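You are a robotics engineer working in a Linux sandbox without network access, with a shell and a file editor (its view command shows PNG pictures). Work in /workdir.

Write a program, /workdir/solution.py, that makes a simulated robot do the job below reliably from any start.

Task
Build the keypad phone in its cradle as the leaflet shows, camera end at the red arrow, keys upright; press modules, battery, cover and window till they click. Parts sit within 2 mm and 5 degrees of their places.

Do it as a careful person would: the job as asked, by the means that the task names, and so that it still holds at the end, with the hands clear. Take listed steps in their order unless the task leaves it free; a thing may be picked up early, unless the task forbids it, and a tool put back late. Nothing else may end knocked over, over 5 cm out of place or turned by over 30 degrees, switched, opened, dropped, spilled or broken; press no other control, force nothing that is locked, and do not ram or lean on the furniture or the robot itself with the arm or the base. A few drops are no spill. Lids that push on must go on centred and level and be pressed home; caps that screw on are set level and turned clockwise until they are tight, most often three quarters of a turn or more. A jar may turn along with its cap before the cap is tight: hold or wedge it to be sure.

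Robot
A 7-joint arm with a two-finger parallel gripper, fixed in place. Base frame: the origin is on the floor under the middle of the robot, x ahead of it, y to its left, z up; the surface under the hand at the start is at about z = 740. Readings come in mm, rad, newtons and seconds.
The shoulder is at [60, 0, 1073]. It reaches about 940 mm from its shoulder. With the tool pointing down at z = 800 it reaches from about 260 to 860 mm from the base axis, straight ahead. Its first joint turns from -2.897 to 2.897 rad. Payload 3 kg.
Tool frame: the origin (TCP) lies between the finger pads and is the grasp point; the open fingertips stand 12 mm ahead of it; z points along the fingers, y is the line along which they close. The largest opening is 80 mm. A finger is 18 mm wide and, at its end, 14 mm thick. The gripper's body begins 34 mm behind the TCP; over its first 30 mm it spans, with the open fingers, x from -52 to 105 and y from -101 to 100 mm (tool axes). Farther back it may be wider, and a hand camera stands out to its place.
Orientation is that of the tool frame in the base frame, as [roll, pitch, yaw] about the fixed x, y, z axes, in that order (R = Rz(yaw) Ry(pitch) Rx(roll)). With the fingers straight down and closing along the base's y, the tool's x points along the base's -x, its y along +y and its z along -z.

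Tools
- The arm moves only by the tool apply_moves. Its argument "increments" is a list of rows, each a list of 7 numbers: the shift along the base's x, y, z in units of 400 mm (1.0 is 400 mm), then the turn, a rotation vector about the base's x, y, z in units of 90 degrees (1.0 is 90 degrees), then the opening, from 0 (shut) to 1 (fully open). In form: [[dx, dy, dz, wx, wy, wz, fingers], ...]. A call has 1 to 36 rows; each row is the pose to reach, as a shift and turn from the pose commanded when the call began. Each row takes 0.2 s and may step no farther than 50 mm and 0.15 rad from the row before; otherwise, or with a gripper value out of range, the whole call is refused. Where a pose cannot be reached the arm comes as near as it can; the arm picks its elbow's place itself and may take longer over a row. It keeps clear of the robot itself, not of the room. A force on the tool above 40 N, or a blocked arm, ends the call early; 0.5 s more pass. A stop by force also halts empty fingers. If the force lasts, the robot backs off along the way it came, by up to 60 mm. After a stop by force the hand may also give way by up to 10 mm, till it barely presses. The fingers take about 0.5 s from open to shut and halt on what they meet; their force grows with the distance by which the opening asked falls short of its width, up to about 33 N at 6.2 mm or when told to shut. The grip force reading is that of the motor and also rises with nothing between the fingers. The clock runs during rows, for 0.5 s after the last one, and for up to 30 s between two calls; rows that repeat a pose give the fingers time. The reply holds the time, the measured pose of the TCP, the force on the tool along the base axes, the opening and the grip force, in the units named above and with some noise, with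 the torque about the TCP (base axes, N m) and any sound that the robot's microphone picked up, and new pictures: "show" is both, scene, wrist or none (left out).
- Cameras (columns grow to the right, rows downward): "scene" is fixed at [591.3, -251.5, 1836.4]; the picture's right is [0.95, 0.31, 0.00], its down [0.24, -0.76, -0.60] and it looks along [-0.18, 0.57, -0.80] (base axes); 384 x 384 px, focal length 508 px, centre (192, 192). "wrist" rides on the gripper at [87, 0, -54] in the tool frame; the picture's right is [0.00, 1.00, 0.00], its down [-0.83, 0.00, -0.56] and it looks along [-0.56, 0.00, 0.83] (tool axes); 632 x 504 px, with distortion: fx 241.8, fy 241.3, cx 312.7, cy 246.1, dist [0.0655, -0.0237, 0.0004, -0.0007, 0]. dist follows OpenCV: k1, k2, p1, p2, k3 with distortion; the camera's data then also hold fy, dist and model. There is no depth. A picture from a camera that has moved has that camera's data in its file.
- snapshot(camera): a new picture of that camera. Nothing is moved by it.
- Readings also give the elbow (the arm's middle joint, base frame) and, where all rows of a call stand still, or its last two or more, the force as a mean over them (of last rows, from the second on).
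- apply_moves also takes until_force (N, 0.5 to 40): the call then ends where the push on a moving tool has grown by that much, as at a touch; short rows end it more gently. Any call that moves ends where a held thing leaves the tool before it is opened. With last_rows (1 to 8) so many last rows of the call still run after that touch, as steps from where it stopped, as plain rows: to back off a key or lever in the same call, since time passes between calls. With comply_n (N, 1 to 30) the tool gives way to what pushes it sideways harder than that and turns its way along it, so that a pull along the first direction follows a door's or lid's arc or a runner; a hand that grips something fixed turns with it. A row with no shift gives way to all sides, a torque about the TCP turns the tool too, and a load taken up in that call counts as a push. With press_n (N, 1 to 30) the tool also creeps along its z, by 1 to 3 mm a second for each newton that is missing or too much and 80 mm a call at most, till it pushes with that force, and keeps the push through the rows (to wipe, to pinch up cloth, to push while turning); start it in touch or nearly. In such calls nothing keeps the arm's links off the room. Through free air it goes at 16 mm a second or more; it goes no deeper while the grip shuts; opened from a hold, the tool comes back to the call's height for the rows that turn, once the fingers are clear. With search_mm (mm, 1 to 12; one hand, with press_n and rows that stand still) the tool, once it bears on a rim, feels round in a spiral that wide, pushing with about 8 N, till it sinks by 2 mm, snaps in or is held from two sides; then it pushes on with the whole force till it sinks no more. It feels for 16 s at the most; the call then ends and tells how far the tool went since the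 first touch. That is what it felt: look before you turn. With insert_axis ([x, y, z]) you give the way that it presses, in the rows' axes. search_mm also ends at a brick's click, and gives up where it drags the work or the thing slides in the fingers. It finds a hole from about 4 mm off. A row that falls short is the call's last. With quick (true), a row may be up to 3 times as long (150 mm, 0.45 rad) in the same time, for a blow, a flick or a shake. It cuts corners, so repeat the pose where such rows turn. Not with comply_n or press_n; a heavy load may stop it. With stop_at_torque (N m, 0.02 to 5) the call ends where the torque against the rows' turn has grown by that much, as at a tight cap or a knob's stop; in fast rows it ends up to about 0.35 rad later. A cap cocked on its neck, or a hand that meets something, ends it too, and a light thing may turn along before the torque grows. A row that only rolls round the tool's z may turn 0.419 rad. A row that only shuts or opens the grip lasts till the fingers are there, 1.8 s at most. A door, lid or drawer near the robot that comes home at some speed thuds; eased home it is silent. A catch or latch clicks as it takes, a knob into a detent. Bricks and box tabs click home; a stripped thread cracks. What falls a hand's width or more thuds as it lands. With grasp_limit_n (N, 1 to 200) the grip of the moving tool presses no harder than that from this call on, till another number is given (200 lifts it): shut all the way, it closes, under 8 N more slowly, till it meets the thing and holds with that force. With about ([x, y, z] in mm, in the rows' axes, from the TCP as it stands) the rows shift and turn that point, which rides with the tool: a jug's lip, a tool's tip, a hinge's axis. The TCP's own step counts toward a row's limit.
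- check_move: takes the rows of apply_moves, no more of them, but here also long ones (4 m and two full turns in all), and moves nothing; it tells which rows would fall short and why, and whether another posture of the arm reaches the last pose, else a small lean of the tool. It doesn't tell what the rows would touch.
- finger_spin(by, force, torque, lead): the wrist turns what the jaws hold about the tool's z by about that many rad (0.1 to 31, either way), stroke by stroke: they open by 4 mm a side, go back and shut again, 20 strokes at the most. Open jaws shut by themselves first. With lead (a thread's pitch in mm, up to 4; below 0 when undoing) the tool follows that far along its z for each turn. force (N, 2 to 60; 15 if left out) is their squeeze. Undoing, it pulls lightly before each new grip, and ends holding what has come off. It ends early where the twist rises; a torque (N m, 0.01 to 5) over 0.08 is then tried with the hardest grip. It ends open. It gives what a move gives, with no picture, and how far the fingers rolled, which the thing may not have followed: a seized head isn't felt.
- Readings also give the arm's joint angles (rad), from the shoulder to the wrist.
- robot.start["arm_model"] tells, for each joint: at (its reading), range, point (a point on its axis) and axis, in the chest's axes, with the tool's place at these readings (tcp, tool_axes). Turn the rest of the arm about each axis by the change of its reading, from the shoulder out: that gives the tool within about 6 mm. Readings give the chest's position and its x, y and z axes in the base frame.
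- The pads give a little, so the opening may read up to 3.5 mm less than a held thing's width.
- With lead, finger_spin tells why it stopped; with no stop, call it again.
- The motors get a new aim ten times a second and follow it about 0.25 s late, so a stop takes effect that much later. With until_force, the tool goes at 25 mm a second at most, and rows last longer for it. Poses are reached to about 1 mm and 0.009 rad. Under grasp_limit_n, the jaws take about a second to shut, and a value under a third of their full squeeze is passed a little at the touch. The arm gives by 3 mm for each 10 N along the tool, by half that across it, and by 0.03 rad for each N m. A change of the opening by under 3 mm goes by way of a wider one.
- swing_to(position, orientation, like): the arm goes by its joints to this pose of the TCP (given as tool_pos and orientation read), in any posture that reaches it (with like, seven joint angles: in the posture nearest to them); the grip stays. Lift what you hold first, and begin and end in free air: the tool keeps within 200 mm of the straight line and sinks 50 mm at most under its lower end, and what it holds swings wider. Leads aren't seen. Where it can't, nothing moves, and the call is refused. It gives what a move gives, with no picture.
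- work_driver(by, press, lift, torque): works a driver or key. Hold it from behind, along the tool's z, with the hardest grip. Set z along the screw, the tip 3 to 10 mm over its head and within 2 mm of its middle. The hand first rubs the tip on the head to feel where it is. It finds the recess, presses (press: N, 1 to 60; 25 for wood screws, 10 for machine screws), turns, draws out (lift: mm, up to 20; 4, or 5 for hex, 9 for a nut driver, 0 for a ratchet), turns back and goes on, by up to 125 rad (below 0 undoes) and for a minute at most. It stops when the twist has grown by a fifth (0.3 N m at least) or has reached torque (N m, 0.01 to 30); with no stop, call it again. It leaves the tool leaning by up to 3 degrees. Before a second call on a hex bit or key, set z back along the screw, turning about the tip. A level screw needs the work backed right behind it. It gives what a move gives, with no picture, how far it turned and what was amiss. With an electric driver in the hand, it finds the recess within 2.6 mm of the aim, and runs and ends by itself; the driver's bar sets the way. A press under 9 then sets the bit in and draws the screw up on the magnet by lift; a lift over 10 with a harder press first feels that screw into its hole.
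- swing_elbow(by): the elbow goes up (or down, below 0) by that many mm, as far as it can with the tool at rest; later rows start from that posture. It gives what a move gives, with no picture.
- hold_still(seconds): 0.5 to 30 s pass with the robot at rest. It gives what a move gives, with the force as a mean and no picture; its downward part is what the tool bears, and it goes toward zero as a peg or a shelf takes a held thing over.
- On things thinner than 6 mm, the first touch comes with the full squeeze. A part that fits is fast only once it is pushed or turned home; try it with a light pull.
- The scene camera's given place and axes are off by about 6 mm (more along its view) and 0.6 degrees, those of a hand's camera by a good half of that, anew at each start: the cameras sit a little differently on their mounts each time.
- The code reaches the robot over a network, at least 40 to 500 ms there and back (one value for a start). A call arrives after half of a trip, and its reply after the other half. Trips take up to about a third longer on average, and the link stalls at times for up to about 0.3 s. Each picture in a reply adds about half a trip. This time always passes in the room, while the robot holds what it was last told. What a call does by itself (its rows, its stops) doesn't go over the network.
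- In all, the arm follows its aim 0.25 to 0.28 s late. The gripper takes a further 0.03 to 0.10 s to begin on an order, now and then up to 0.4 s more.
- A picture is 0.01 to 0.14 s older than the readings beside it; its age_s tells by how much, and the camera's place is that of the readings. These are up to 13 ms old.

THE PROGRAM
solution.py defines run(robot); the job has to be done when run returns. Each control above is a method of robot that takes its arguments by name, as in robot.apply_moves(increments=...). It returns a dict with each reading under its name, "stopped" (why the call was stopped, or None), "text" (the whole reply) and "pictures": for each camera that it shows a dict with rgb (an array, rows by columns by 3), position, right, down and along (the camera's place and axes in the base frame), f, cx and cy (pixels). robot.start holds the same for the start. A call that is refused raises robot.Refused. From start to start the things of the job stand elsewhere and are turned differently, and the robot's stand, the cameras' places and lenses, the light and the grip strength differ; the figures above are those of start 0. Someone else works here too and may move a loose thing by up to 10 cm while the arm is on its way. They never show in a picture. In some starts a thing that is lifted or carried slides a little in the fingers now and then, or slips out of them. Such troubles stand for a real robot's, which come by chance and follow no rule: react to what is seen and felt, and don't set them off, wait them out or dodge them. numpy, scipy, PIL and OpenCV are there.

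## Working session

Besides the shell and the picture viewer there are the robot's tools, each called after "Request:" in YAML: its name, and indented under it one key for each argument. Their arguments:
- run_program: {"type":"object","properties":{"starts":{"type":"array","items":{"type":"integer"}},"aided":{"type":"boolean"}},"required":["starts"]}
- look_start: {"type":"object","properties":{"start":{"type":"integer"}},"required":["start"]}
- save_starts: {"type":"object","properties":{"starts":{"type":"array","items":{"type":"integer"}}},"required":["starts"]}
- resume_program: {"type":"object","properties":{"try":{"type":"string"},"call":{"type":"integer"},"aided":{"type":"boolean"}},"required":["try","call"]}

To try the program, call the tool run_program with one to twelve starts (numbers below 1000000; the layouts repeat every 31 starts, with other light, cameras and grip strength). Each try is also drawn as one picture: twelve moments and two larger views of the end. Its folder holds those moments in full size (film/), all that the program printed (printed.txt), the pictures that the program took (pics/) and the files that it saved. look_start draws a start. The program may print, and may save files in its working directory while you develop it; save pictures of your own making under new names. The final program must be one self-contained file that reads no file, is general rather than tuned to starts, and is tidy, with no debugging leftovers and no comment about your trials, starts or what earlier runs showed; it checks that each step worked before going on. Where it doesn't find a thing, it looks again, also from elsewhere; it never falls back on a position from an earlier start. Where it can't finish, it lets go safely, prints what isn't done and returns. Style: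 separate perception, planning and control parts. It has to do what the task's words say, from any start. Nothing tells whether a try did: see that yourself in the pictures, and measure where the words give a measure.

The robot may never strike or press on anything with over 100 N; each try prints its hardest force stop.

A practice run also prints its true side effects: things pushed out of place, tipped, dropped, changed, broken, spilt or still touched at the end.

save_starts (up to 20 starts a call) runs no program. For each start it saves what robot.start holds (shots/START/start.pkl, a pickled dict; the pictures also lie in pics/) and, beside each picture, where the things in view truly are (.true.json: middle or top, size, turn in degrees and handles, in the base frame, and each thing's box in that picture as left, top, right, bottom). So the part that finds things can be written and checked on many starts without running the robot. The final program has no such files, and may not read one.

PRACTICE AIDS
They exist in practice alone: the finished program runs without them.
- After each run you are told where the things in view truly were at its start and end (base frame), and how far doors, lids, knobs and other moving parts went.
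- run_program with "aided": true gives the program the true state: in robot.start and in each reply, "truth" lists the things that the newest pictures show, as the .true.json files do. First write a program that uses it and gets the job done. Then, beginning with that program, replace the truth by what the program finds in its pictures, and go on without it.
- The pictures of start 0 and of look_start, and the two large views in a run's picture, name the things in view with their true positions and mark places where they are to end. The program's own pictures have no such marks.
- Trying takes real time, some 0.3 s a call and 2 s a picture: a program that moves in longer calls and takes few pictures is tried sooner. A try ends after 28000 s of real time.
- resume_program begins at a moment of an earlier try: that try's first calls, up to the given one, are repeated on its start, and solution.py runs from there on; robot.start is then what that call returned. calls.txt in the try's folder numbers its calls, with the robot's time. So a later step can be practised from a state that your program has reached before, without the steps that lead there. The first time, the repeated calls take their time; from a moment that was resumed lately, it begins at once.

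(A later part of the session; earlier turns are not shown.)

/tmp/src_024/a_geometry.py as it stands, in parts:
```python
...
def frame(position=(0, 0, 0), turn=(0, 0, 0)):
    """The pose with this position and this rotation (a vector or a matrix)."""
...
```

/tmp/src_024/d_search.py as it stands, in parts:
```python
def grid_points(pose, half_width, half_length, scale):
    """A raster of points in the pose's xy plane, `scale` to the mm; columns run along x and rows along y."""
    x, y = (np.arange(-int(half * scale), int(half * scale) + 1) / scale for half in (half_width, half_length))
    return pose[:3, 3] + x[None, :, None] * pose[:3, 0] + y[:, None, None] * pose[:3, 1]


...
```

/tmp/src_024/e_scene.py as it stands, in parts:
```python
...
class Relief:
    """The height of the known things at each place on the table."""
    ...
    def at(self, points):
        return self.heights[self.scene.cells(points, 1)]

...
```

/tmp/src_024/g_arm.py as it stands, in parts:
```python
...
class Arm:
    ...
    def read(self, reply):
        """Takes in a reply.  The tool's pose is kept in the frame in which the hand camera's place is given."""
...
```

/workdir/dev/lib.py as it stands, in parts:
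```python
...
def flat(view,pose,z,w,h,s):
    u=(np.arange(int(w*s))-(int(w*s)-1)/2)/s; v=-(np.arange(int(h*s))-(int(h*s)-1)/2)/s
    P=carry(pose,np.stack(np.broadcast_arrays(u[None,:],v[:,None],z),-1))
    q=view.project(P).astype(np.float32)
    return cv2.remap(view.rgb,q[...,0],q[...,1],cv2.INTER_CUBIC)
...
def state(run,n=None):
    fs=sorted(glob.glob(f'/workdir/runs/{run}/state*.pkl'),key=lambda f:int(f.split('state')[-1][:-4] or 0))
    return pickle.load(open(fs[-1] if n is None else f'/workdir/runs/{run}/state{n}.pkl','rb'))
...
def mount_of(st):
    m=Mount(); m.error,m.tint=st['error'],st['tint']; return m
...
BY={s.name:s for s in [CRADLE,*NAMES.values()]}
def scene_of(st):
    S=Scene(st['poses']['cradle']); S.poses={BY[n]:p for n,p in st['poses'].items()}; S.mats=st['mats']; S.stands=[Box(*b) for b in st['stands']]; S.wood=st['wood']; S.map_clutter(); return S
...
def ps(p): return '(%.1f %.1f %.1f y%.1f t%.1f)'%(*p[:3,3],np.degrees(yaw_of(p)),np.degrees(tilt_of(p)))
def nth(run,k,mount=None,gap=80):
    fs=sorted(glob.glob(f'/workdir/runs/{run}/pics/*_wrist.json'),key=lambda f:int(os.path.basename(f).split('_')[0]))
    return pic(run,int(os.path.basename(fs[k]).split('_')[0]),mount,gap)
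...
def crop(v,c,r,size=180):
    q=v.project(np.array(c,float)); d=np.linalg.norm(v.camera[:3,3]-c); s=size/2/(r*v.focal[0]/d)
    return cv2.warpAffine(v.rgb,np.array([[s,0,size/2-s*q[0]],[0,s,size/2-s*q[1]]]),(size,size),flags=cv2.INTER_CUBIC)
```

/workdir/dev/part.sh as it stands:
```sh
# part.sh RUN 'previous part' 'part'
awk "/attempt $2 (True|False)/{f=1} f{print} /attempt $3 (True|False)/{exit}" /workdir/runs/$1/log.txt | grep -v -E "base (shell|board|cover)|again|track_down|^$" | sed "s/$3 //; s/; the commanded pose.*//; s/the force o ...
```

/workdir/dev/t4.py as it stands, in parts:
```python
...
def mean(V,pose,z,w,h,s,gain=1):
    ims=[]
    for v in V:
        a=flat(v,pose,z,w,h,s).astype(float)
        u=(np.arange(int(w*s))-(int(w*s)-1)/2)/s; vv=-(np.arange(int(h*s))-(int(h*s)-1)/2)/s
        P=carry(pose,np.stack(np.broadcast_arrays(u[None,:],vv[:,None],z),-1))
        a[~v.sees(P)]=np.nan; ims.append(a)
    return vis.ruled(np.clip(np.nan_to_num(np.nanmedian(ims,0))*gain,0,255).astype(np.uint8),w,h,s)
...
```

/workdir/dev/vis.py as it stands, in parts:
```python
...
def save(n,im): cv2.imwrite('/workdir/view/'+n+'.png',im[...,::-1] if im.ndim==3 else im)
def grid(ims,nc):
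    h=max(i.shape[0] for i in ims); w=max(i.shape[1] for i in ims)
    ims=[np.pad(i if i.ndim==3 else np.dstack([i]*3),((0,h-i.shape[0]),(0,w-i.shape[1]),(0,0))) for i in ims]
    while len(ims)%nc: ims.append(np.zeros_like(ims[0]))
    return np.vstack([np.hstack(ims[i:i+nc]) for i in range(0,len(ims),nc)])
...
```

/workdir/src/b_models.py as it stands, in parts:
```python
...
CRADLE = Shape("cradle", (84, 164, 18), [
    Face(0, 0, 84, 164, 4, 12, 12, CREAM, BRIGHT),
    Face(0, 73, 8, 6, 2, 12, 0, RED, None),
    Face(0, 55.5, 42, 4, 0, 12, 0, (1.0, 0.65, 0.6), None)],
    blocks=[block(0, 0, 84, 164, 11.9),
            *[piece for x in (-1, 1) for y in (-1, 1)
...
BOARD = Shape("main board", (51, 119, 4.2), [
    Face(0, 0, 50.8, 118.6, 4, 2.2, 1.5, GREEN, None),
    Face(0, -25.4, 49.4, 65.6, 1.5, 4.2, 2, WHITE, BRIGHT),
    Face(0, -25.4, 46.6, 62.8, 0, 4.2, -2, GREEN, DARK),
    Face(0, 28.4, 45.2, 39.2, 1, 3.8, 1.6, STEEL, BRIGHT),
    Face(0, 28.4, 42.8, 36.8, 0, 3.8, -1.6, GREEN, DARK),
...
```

```bash
cd /workdir; export OMP_NUM_THREADS=1 OPENBLAS_NUM_THREADS=1; ls runs/025_start9/state* | tr '\n' ' ' | sed 's#runs/025_start9/state##g'; cat >> dev/lib.py <<'EOF'
def relief_pic(S,c,r=110,size=440,without=()):
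    R=Relief(S,without); P=grid_points(frame(c,S.poses[CRADLE][:3,:3]),r,r,size/2/r)[::-1]
    return cv2.applyColorMap(np.uint8(np.clip((R.at(P)-S.table)*8,0,255)),cv2.COLORMAP_JET)[...,::-1].copy()
def over_relief(v,S,c,z,r=110,size=440,without=()):
    p=frame((c[0],c[1],0),S.poses[CRADLE][:3,:3]); a=flat(v,p,z,2*r,2*r,size/2/r); b=relief_pic(S,np.r_[c[:2],z],r,size,without)[:size,:size]
    a=a[:size,:size].copy(); a[cv2.Canny(b,10,20)>0]=(255,0,255); return a
EOF
cat > /tmp/t.py <<'EOF'
exec(open('/workdir/dev/lib.py').read())
ims=[]
r='025_start9'; st=state(r,407); m=mount_of(st); S=scene_of(st)
c=np.array([403,653,745.]); ims+=[over_relief(nth(r,158,m),S,c,748),relief_pic(S,c,without=[BOARD])]
print({k:ps(p) for k,p in st['poses'].items()})
r='025_start7'; st=state(r,447); m=mount_of(st); S=scene_of(st)
c=np.array([633,401,745.]); ims+=[over_relief(nth(r,187,m),S,c,752),relief_pic(S,c)]
print({k:ps(p) for k,p in st['poses'].items()})
save('a',grid(ims,2))
EOF
python3 /tmp/t.py
```

```text
12.pkl 129.pkl 157.pkl 179.pkl 208.pkl 262.pkl 275.pkl 301.pkl 326.pkl 339.pkl 358.pkl 390.pkl 407.pkl 416.pkl 425.pkl 43.pkl 435.pkl 445.pkl 460.pkl 472.pkl 49.pkl {'cradle': '(451.6 594.0 740.0 y-45.0 t0.0)', 'call keypad': '(504.8 364.2 753.9 y-45.0 t0.0)', 'back shell': '(451.8 593.6 752.0 y-45.0 t0.0)', 'battery': '(436.9 578.7 754.2 y-45.0 t0.0)', 'screen window': '(636.0 487.9 753.5 y-45.0 t0.1)', 'display': '(550.5 431.2 752.8 y-45.0 t0.0)', 'number keypad': '(437.5 431.2 754.0 y-44.9 t0.1)', 'front cover': '(579.6 624.4 743.3 y-135.0 t3.8)', 'earpiece': '(516.6 654.0 749.3 y52.1 t0.0)', 'charging port': '(414.3 556.1 754.2 y-45.0 t0.0)', 'camera': '(486.4 628.2 754.2 y-45.0 t0.0)', 'loudspeaker': '(472.3 614.1 754.2 y-45.0 t0.0)', 'vibration motor': '(459.6 601.4 754.2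 y-45.0 t0.0)', 'main board': '(403.0 653.4 743.8 y-43.5 t7.8)'}
{'cradle': '(488.5 487.2 740.2 y-45.0 t0.0)', 'main board': '(488.6 486.6 760.0 y-45.3 t0.0)', 'call keypad': '(561.2 245.9 753.8 y-43.5 t0.0)', 'back shell': '(488.4 486.6 752.2 y-45.1 t0.0)', 'screen window': '(689.7 372.9 753.9 y-43.7 t0.1)', 'front cover': '(609.9 434.7 744.9 y-43.7 t0.3)', 'battery': '(473.6 471.8 754.4 y-45.1 t0.0)', 'charging port': '(450.9 449.2 754.4 y-45.1 t0.0)', 'camera': '(523.1 521.2 754.4 y-45.1 t0.0)', 'number keypad': '(492.3 311.7 754.3 y-43.7 t0.1)', 'display': '(605.7 314.3 753.7 y-43.7 t0.0)', 'loudspeaker': '(509.0 507.1 754.4 y-45.1 t0.0)', 'vibration motor': '(496.2 494.4 754.4 y-45.1 t0.0)', 'earpiece': '(633.2 401.5 745.2 y-126.3 t0.0)'}
```

View /workdir/view/a.png

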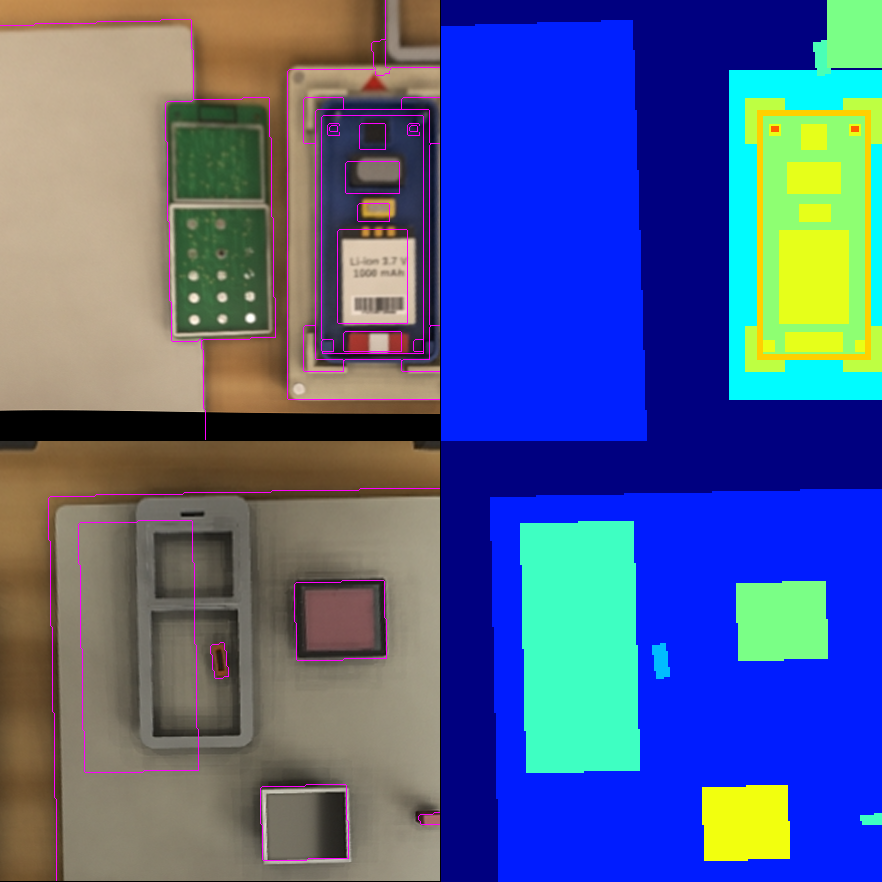

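```bash
cd /workdir; sh dev/part.sh 025_start9 'back shell' 'camera' 140 | head -17; echo; sh dev/part.sh 025_start8 'camera' 'charging port' 150 | grep -v -E "recognise|bear_down|choose_spot" | head -52
```

```text
43/14 attempt back shell True t=126 cpu=37
44/15 recognise (185.8 712.7 754.0 y-40.6 t0.0) -> None T[187.0, 713.0] y-43.0 t0 z[754.0, 759.0]
49/20 examine (185.8 714.0 749.0 y45.0 t0.0) 4v -> (185.6 712.8 754.2 y46.7 t3.3) m0.78 r0.88 T[187.0, 713.0] y-43.0 t0 z[754.0, 759.0]
0/0 STRESS tumble camera
53/22 grasp True (185.9 712.9 754.0 y-43.4 t0.0) gap10.9 m0.55 [-0.39 0.32 0.18 | -1.5 0.0 0.1] free m0.71 [-0.03 0.14 0.00 | 1.8 0.0 1.4]
53/22 choose_spot (259.6 698.0 807.2 y44.9 t110.0)
67/22 bear_down  f-0.1/2 z-0.46 side 0.2 -0.1
71/23 recognise (270.0 708.6 798.3 y134.9 t90.1) -> None T[269.0, 707.0] y135.0 t90 z[745.0, 757.0]
76/28 examine (311.3 781.1 749.0 y135.0 t0.0) 4v -> (302.5 788.7 762.3 y41.6 t169.7) m0.00 r0.17 T[269.0, 707.0] y135.0 t90 z[745.0, 757.0]
80/32 examine (233.8 667.3 749.0 y45.0 t0.0) 4v -> (240.2 662.2 754.1 y134.7 t7.5) m0.26 r0.00 T[269.0, 707.0] y135.0 t90 z[745.0, 757.0]
84/36 examine (290.0 602.3 749.0 y45.0 t0.0) 4v -> (286.3 592.5 763.8 y44.7 t159.9) m0.00 r0.47 T[269.0, 707.0] y135.0 t90 z[745.0, 757.0]
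89/41 examine (176.3 747.3 749.0 y45.0 t0.0) 4v -> (175.7 765.0 740.0 y53.2 t15.2) m0.23 r0.10 T[269.0, 707.0] y135.0 t90 z[745.0, 757.0]
96/47 examine (595.0 388.3 749.0 y45.0 t0.0) 4v -> (599.9 381.7 748.8 y40.9 t16.3) m0.31 r0.46 T[269.0, 707.0] y135.0 t90 z[745.0, 757.0]
100/51 examine (612.5 563.3 749.0 y45.0 t0.0) 4v -> (616.4 566.1 752.3 y135.6 t165.5) m0.00 r0.10 T[269.0, 707.0] y135.0 t90 z[745.0, 757.0]
106/56 examine (417.0 416.6 749.0 y135.0 t0.0) 4v -> (425.7 409.3 753.0 y132.1 t79.7) m0.20 r0.17 T[269.0, 707.0] y135.0 t90 z[745.0, 757.0]
112/62 examine (169.9 747.8 749.0 y45.0 t0.0) 4v -> (162.5 722.6 745.9 y45.6 t56.0) m0.22 r0.00 T[269.0, 707.0] y135.0 t90 z[745.0, 757.0]
117/66 examine (192.4 771.5 749.0 y45.0 t0.0) 4v -> (187.6 750.0 747.2 y46.5 t61.3) m0.22 r0.00 T[269.0, 707.0] y135.0 t90 z[745.0, 757.0]

51/24 attempt camera True t=158 cpu=47
0/0 STRESS tumble charging port
59/27 grasp True (187.6 565.8 753.8 y-45.5 t0.0) gap26.9 m0.57 [-0.28 0.23 0.22 | 2.6 -0.0 0.1] free m0.74 [-0.08 1.10 0.04 | 4.3 -8.8 18.0]
80/33 examine (209.6 607.8 748.8 y72.0 t0.0) 4v -> (208.6 609.0 748.5 y72.6 t35.6) m0.56 r0.65 T[208.0, 608.0] y-107.0 t90 z[745.0, 754.0]
84/37 examine (202.1 592.8 748.8 y54.0 t0.0) 4v -> (210.2 608.2 748.5 y72.3 t36.8) m0.57 r0.64 T[208.0, 608.0] y-107.0 t90 z[745.0, 754.0]
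88/41 examine (380.4 521.8 754.0 y-45.1 t0.0) 4v -> (381.1 521.7 753.3 y-45.1 t6.6) m0.56 r0.14 T[208.0, 608.0] y-107.0 t90 z[745.0, 754.0]
95/48 examine (491.3 299.6 748.8 y54.0 t0.0) 4v -> (491.2 312.1 755.7 y163.3 t40.4) m0.32 r0.39 T[208.0, 608.0] y-107.0 t90 z[745.0, 754.0]
103/55 examine (208.4 592.6 748.8 y108.0 t0.0) 4v -> (210.1 608.5 748.2 y72.5 t32.0) m0.59 r0.65 T[208.0, 608.0] y-107.0 t90 z[745.0, 754.0]
111/62 examine (511.3 305.2 748.8 y144.0 t0.0) 4v -> (499.2 318.1 755.0 y89.8 t47.6) m0.41 r0.44 T[208.0, 608.0] y-107.0 t90 z[745.0, 754.0]
111/62 choose_grip at(-0 2 1.2) yaw90 lean0 room3.0 False w28 cost1.6 fault0.0
118/64 grasp True (210.1 608.2 748.4 y-107.2 t33.1) gap27.1 m0.26 [0.46 -0.49 -0.75 | 1.5 0.0 -1.3] free m0.90 [0.01 0.91 -0.02 | 0.2 2.1 8.3]
131/70 examine (310.7 564.2 748.8 y126.0 t0.0) 4v -> (310.2 562.7 750.1 y133.5 t166.7) m0.00 r0.75 T[310.0, 563.0] y-46.0 t180 z[745.0, 750.0]
131/70 choose_grip at(0 5 -21.5) yaw-90 lean135 room3.0 False w28 cost18.4 fault0.0
136/72 grasp True (310.2 562.7 750.1 y133.5 t166.7) gap26.9 m0.00 [0.00 0.12 -0.57 | 3.2 -0.0 0.0] free m0.00 [0.00 0.00 0.00 | 0.0 0.0 -0.0]
153/78 examine (303.6 567.3 748.8 y126.0 t0.0) 4v -> (302.9 566.3 749.7 y126.4 t168.3) m0.00 r0.76 T[303.0, 566.0] y126.0 t180 z[745.0, 750.0]
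153/78 choose_grip at(0 5 -21.9) yaw-90 lean136 room3.0 False w28 cost18.8 fault0.0
157/80 grasp True (302.9 566.3 749.7 y126.4 t168.3) gap27.3 m0.00 [0.00 -0.16 -0.23 | -1.2 0.0 0.0] free m0.00 [0.00 0.00 0.00 | 0.0 -0.0 0.0]
176/86 examine (302.8 574.5 748.8 y126.0 t0.0) 4v -> (302.5 573.0 749.8 y132.4 t168.6) m0.00 r0.76 T[302.0, 573.0] y-48.0 t180 z[745.0, 750.0]
176/86 choose_grip at(-0 1 -21.9) yaw90 lean149 room3.0 False w28 cost17.9 fault0.0
184/88 grasp True (302.5 573.0 749.8 y132.4 t168.6) gap27.0 m0.00 [0.00 0.73 -0.26 | 1.8 -0.0 -0.0] free m0.00 [0.00 0.00 0.00 | 0.0 0.0 -0.0]
205/94 examine (315.1 567.5 748.8 y54.0 t0.0) 4v -> (314.1 567.6 745.0 y46.5 t0.7) m0.62 r0.66 T[313.0, 567.0] y-134.0 t180 z[745.0, 750.0]
205/94 choose_grip at(-0 0 3.6) yaw90 lean0 room3.0 True w28 cost0.0 fault0.0
210/96 grasp True (314.0 567.5 744.8 y-133.5 t0.0) gap27.2 m0.05 [0.21 -0.38 -0.07 | -4.3 -0.0 -0.1] free m0.05 [0.04 0.00 -0.00 | 0.0 0.1 -0.2]
211/97 slid_pose 0.00 [0.00 0.00 0.00 | 0.0 -0.0 0.0]
222/99 inspect [-0.25 0.16 0.97 | -40.4 7.2 9.3] m0.71 lift1.26 T[380.0, 522.0] y-45.0 t180 z[754.0, 759.0]
232/99 push_home rub=False
234/101 inspect [0.05 -0.03 1.19 | -35.5 -25.8 -8.6] m0.73 lift1.71 T[380.0, 521.0] y-45.0 t180 z[754.0, 759.0]
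245/101 wiggle f3.1
247/101 push_home rub=True
249/103 inspect [-0.18 -0.01 0.86 | -118.9 15.9 7.5] m0.73 lift1.62 T[380.0, 521.0] y-45.0 t180 z[754.0, 759.0]
258/103 wiggle f2.9
263/103 push_home rub=True
265/105 inspect [-0.17 -0.91 0.93 | -69.2 8.1 4.7] m0.72 lift1.36 T[379.0, 521.0] y-45.0 t180 z[754.0, 759.0]
270/110 examine (379.6 520.7 748.8 y126.0 t0.0) 4v -> (380.3 520.9 754.0 y-44.7 t3.4) m0.59 r0.66 T[379.0, 521.0] y-45.0 t180 z[754.0, 759.0]
270/110 choose_grip at(0 -0 3.6) yaw-90 lean0 room3.0 False w28 cost0.0 fault12.0
270/110 choose_drag (380.3 520.9 754.0 y-44.7 t0.0) (388.8 529.4 771.5 y135.0 t180.0) [ 8.49 -8.48  0.  ]
   #273 stopped in row 7: changed by as much as was asked
275/110 drag True tool (397.7 519.7 788.9 y135.1 t179.9)
280/115 examine (380.4 521.3 754.0 y144.0 t0.0) 4v -> (380.7 520.7 754.2 y-45.0 t2.9) m0.66 r0.70 T[380.0, 521.0] y-45.0 t180 z[754.0, 759.0]
280/115 choose_grip at(0 -0 3.6) yaw-90 lean0 room3.0 False w28 cost0.0 fault11.5
280/115 choose_drag (380.7 520.7 754.2 y-45.0 t0.0) (394.8 523.5 771.7 y-45.0 t180.0) [-70.76  70.66   0.  ]
   #282 stopped in row 7: changed by as much as was asked
   #283 stopped in row 17: passed its limit at 40 N (the readings are from after the stop)
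284/115 drag True tool (379.2 543.6 790.1 y-45.1 t178.5)
0/0 attempt False t=1065
```

```bash
cd /workdir; export OMP_NUM_THREADS=1 OPENBLAS_NUM_THREADS=1; cat >> dev/lib.py <<'EOF'
import re
def exams(pattern):
    """every examine call in the logs, with the truth"""
    for d in sorted(glob.glob('/workdir/runs/'+pattern)):
        run=os.path.basename(d); ns=sorted(int(f.split('state')[-1][:-4]) for f in glob.glob(d+'/state*.pkl')); m=None
        for l in open(d+'/log.txt'):
            g=re.match(r'(\d+)/(\d+) examine (.*) \((\S+) (\S+) (\S+) y(\S+) t(\S+)\) (\d)v -> \((\S+) (\S+) (\S+) y(\S+) t(\S+)\) m(\S+) r(\S+) T\[(\S+), (\S+)\] y(\S+) t(\S+) z\[(\S+), (\S+)\]',l)
            if not g: continue
            g=g.groups(); f=lambda a,b:np.array(g[a:b],float); n=int(g[0]); p=int(g[1]); nv=int(g[8])
            if m is None: m=mount_of(state(run,ns[0]))
            e=dict(run=run,n=n,shape=BY[g[2]],start=f(3,8),got=f(9,14),match=float(g[14]),rating=float(g[15]),T=f(16,22),mount=m,pics=p,nv=nv,sn=min([k for k in ns if k>=n] or ns[-1:]))
            e['true']=np.hypot(*(e['start'][:2]-e['T'][:2]))<18
            e['views']=lambda e=e:[nth(e['run'],e['pics']-e['nv']+k,e['mount']) for k in range(e['nv'])]
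            yield e
EOF
cat > /tmp/t.py <<'EOF'
exec(open('/workdir/dev/lib.py').read())
ims=[];seen=set()
for e in exams('02[45]_*'):
    if e['true'] and e['shape'].flank and e['T'][3]>40:
        key=(e['run'],tuple(e['T']))
        if key in seen: continue
        seen.add(key); print(e['run'][2:],e['n'],e['shape'].name[-6:],'T y%.0f t%.0f z%.0f'%tuple(e['T'][2:5]),'got y%.0f t%.0f'%tuple(e['got'][3:]),'m',e['match'],'r',e['rating'])
        if e['run']=='024_start4' and len(seen)>4 or e['n'] in (153,176): continue
        V=e['views'](); c=np.r_[e['T'][:2],e['T'][4:].mean()]
        row=[crop(v,c,24,150) for v in V]; row+=[row[0]*0]*(4-len(row)); cv2.putText(row[0],'%s %d'%(e['run'][2:].replace('_start','/'),e['n']),(2,14),0,.45,(0,255,255)); ims+=row
m=mount_of(state('025_start9',12)); ims+=[crop(nth('025_start9',k,m),(269,707,751),24,150) for k in (22,23,36,25)]
save('a',grid(ims,8))
EOF
python3 /tmp/t.py
```

```text
4_start1 61 camera T y128 t180 z740 got y38 t178 m 0.0 r 0.77
4_start3 162  motor T y-40 t43 z740 got y140 t46 m 0.7 r 0.69
4_start4 96 g port T y124 t170 z740 got y124 t167 m 0.0 r 0.75
4_start4 113 g port T y46 t180 z740 got y46 t176 m 0.0 r 0.66
4_start4 175 g port T y-45 t180 z740 got y135 t174 m 0.0 r 0.68
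4_start4 250 g port T y-44 t180 z740 got y135 t174 m 0.0 r 0.64
4_start4 317 g port T y-135 t180 z740 got y45 t177 m 0.0 r 0.67
4_start4 392 g port T y134 t180 z740 got y134 t168 m 0.0 r 0.61
4_start4 420 g port T y45 t180 z740 got y46 t177 m 0.0 r 0.66
4_start4 483 g port T y-46 t180 z740 got y133 t173 m 0.0 r 0.61
4_start4 551 g port T y-135 t180 z740 got y45 t177 m 0.0 r 0.68
4_start4 622 g port T y135 t180 z740 got y135 t173 m 0.0 r 0.64
4_start4 688 g port T y44 t180 z740 got y44 t176 m 0.0 r 0.66
5_start7 124 peaker T y-135 t90 z745 got y45 t90 m 1.0 r 0.8
5_start7 190 peaker T y-2 t180 z740 got y-1 t178 m 0.0 r 0.56
5_start7 255 peaker T y-3 t180 z740 got y-2 t174 m 0.0 r 0.74
5_start7 500 rpiece T y66 t90 z745 got y22 t150 m 0.0 r 0.41
5_start8 80 g port T y-107 t90 z745 got y73 t36 m 0.56 r 0.65
5_start8 131 g port T y-46 t180 z745 got y134 t167 m 0.0 r 0.75
5_start8 153 g port T y126 t180 z745 got y126 t168 m 0.0 r 0.76
5_start8 176 g port T y-48 t180 z745 got y132 t169 m 0.0 r 0.76
5_start8 205 g port T y-134 t180 z745 got y46 t1 m 0.62 r 0.66
5_start8 270 g port T y-45 t180 z754 got y-45 t3 m 0.59 r 0.66
5_start8 280 g port T y-45 t180 z754 got y-45 t3 m 0.66 r 0.7
5_start8 312 peaker T y45 t90 z745 got y45 t89 m 1.0 r 0.8
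5_start8 387  motor T y48 t90 z745 got y48 t160 m 0.0 r 0.57
5_start8 456  motor T y46 t180 z745 got y44 t168 m 0.0 r 0.66
5_start8 470  motor T y44 t180 z745 got y43 t172 m 0.0 r 0.67
5_start8 482  motor T y43 t180 z745 got y42 t172 m 0.0 r 0.7
5_start8 532  motor T y43 t180 z745 got y43 t172 m 0.0 r 0.69
5_start8 579  motor T y42 t180 z745 got y41 t167 m 0.0 r 0.69
5_start8 633  motor T y42 t180 z745 got y42 t174 m 0.0 r 0.64
5_start8 745 rpiece T y40 t180 z745 got y40 t178 m 0.0 r 0.8
5_start8 771 rpiece T y-135 t180 z745 got y45 t178 m 0.0 r 0.8
5_start8 798 rpiece T y39 t90 z745 got y40 t172 m 0.0 r 0.77
5_start9 157 g port T y46 t90 z745 got y46 t54 m 0.6 r 0.7
5_start9 179 g port T y135 t180 z745 got y134 t169 m 0.0 r 0.71
5_start9 275 peaker T y-12 t90 z754 got y169 t95 m 0.69 r 0.68
```

View /workdir/view/a.png

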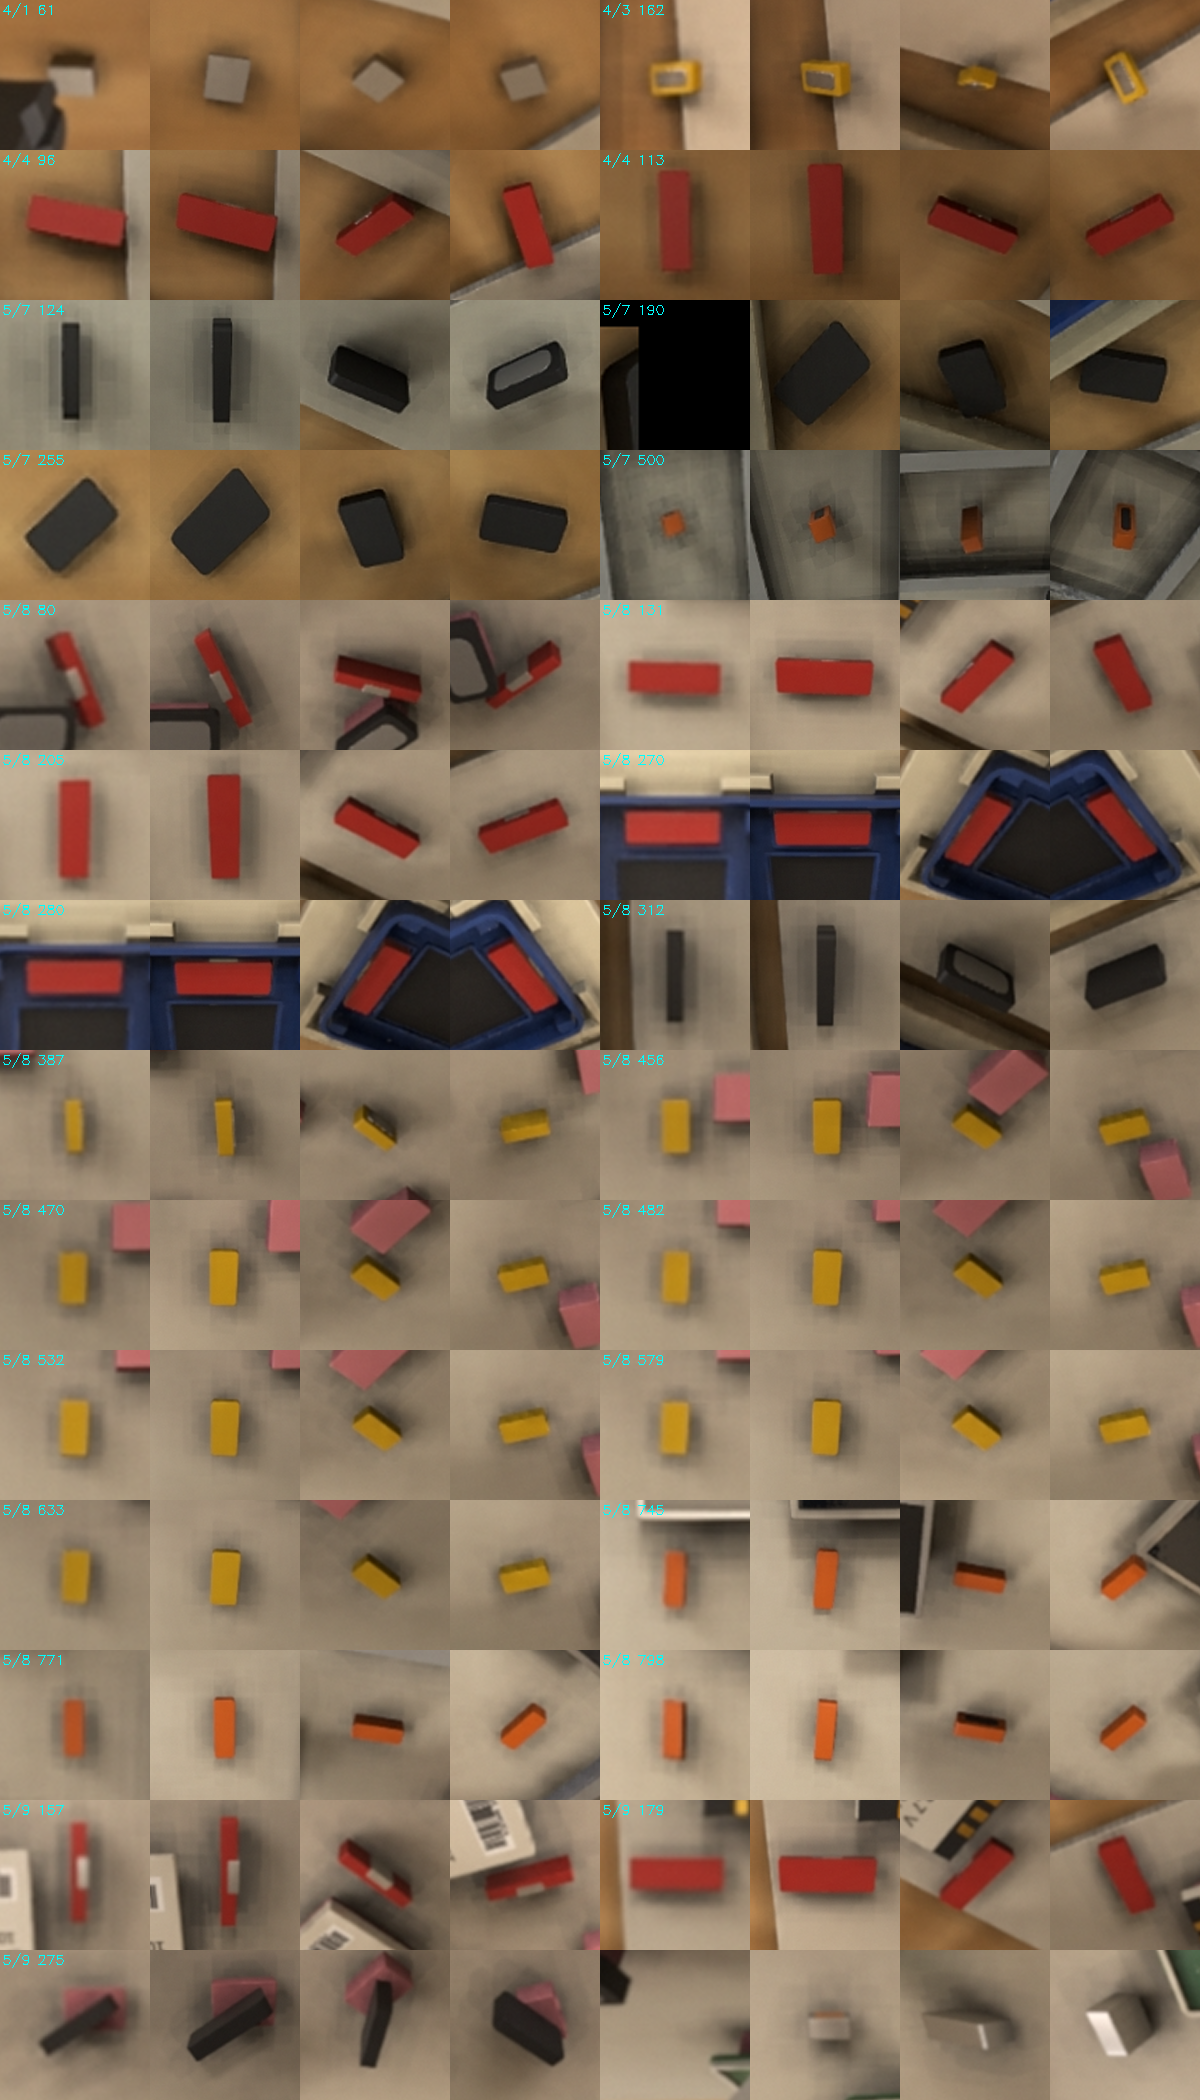

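```bash
cd /workdir; export OMP_NUM_THREADS=1 OPENBLAS_NUM_THREADS=1; sed -n 1,58p src/b_models.py; grep -n -A4 "def carry_all" src/a_geometry.py;  sh dev/part.sh 025_start8 'loudspeaker' 'vibration motor' 130 | grep -E "choose_grip|reach_down|grasp|drag|stopped" | head -24
```

```text
# ======================================================================================
# Shape models
# ======================================================================================
# A part's frame lies in the middle of its underside, with y towards the phone's camera end.

WHITE, PALE, STEEL = (1.2, 1.2, 1.2), (1.0, 1.0, 1.0), (0.8, 0.8, 0.82)
SHADE, BLACK, CREAM = (0.5, 0.5, 0.5), (0.25, 0.26, 0.28), (1.1, 1.08, 0.95)
RED, GREEN, BLUE = (0.95, 0.2, 0.2), (0.24, 0.49, 0.3), (0.19, 0.26, 0.5)
ORANGE, YELLOW, PINK = (0.92, 0.5, 0.14), (1.05, 0.85, 0.08), (0.8, 0.52, 0.62)

BRIGHT, DARK, ANY = (1, 1, 1), (-1, -1, -1), (0, 0, 0)
REDDER, GREENER, BLUER = (2, -1, -1), (-1, 2, -1), (-1, 0, 1)
WARMER, YELLOWER, LESS_RED = (1, 0, -1), (1, 1, -2), (-2, 1, 1)

# A rounded rectangle seen from above.  z: height of its upper edge; step: how far it stands
# above (+) or lies below (-) what is around it; contrast: how its colour differs from that
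# (None: no usable edge); colour: relative to the parts boards' grey (None: see-through);
# sides: which of its sides show as edges.
Face = namedtuple("Face", "x y width length radius z step colour contrast sides", defaults=["xy"])


def outline(face, spacing):
    """Points along the edge of a face, with their outward normals."""
    a, b, r = face.width / 2, face.length / 2, face.radius
    points, normals = [], []
    for nx, ny, half, out in ((1, 0, b, a), (-1, 0, b, a), (0, 1, a, b), (0, -1, a, b)):
        span = half - max(r, 0.7)
        count = int(np.ceil(2 * span / spacing)) if span > 0.2 and "yx"[nx != 0] in face.sides else 0
        for i in range(count):
            along = span * ((2 * i + 1) / count - 1)
            points.append((nx * out + abs(ny) * along, ny * out + abs(nx) * along))
            normals.append((nx, ny))
    arcs = int(r * np.pi / 2 / spacing + 0.5) if r >= 2 else 0
    for i in range(4 * arcs):
        n = heading((i + 0.5) * np.pi / 2 / arcs)[:2]
        points.append(np.sign(n) * (a - r, b - r) + r * n)
        normals.append(n)
    return np.reshape(points, (-1, 2)) + (face.x, face.y), np.reshape(normals, (-1, 2))


class Shape:
    """What a thing looks like: its faces, and the edge points taken from them.

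    blocks: the boxes of which it is made, if one is too rough; surround: the usual brightness around it
    and how much that counts; scale: points to the mm with which to search for it; legend: its print;
    flank: the contrast of its plain sides, if it is so small that it may come to lie on one."""

    def __init__(self, name, size, faces, symmetry=1, blocks=(), surround=(0.85, 0.2), scale=None, legend=(), flank=None):
        self.name, self.size, self.faces, self.symmetry = name, np.array(size, float), faces, symmetry
        self.blocks, self.surround, self.legend, self.flank = blocks, surround, legend, flank
        self.scale = scale or float(np.clip(22 / np.sqrt(size[0] * size[1]), 0.3, 0.8))
        spacing = float(np.clip(max(size) / 40, 1.0, 2.5))
        rows = []
        for index, face in enumerate(faces):
            if face.contrast is not None:
                for p, n in zip(*outline(face, spacing)):
                    rows.append([*p, face.z, *n, 0, face.step, *face.contrast, index])
        rows = np.array(rows, float)
49:def carry_all(poses, points):
50-    return points @ poses[:, :3, :3].transpose(0, 2, 1) + poses[:, None, :3, 3]
51-
52-
53-def shifted(pose, by):
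367/142 grasp True (136.6 615.9 753.8 y-44.8 t0.0) gap14.0 m0.24 [0.00 -0.51 -0.07 | -1.2 0.0 0.3] free m0.30 [-0.03 0.44 0.01 | 1
431/189 choose_grip at(0 4 -18.4) yaw90 lean150 room3.0 False w15 cost17.3 fault0.0
435/191 grasp True (186.5 600.0 751.5 y47.5 t160.3) gap14.4 m0.00 [0.00 1.27 0.95 | -0.6 -0.0 0.0] free m0.00 [0.00 0.00 0.00 | 0.
456/197 choose_grip at(0 5 -21.9) yaw90 lean171 room3.0 False w15 cost21.8 fault0.0
465/199 grasp False (248.8 600.2 750.2 y44.2 t167.6) gap2.0
470/204 choose_grip at(-0 4 -22.3) yaw90 lean177 room3.0 False w15 cost22.7 fault0.0
477/206 grasp False (253.5 604.7 750.1 y42.8 t171.9) gap1.7
522/248 choose_grip at(0 3 -22.5) yaw90 lean179 room3.0 False w15 cost22.9 fault0.0
522/248 choose_drag (258.9 609.4 749.9 y42.3 t172.5) (259.2 609.6 762.4 y45.0 t180.0) [8.48 8.49 0.  ]
   #525 stopped in row 7: changed by as much as was asked
527/248 drag True tool (266.6 618.7 780.8 y45.2 t179.9)
567/286 choose_grip at(0 3 -22.7) yaw90 lean180 room3.0 False w15 cost23.3 fault0.0
   #571 stopped in row 1: passed its limit at 40 N (the readings are from after the stop)
574/288 grasp False (259.4 609.9 750.0 y43.0 t171.9) gap3.9
619/330 choose_grip at(0 11 -20.2) yaw90 lean169 room3.0 False w15 cost22.5 fault0.0
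628/332 grasp False (262.0 612.2 750.3 y41.1 t166.7) gap4.0
668/370 choose_grip at(0 -2 -23.2) yaw90 lean169 room3.0 False w15 cost21.7 fault0.0
668/370 choose_drag (266.2 615.9 750.1 y41.7 t173.9) (266.4 616.1 762.6 y45.0 t180.0) [17.67 17.69  0.  ]
   #671 stopped in row 7: changed by as much as was asked
673/370 drag True tool (284.6 634.2 777.7 y44.9 t179.9)
```

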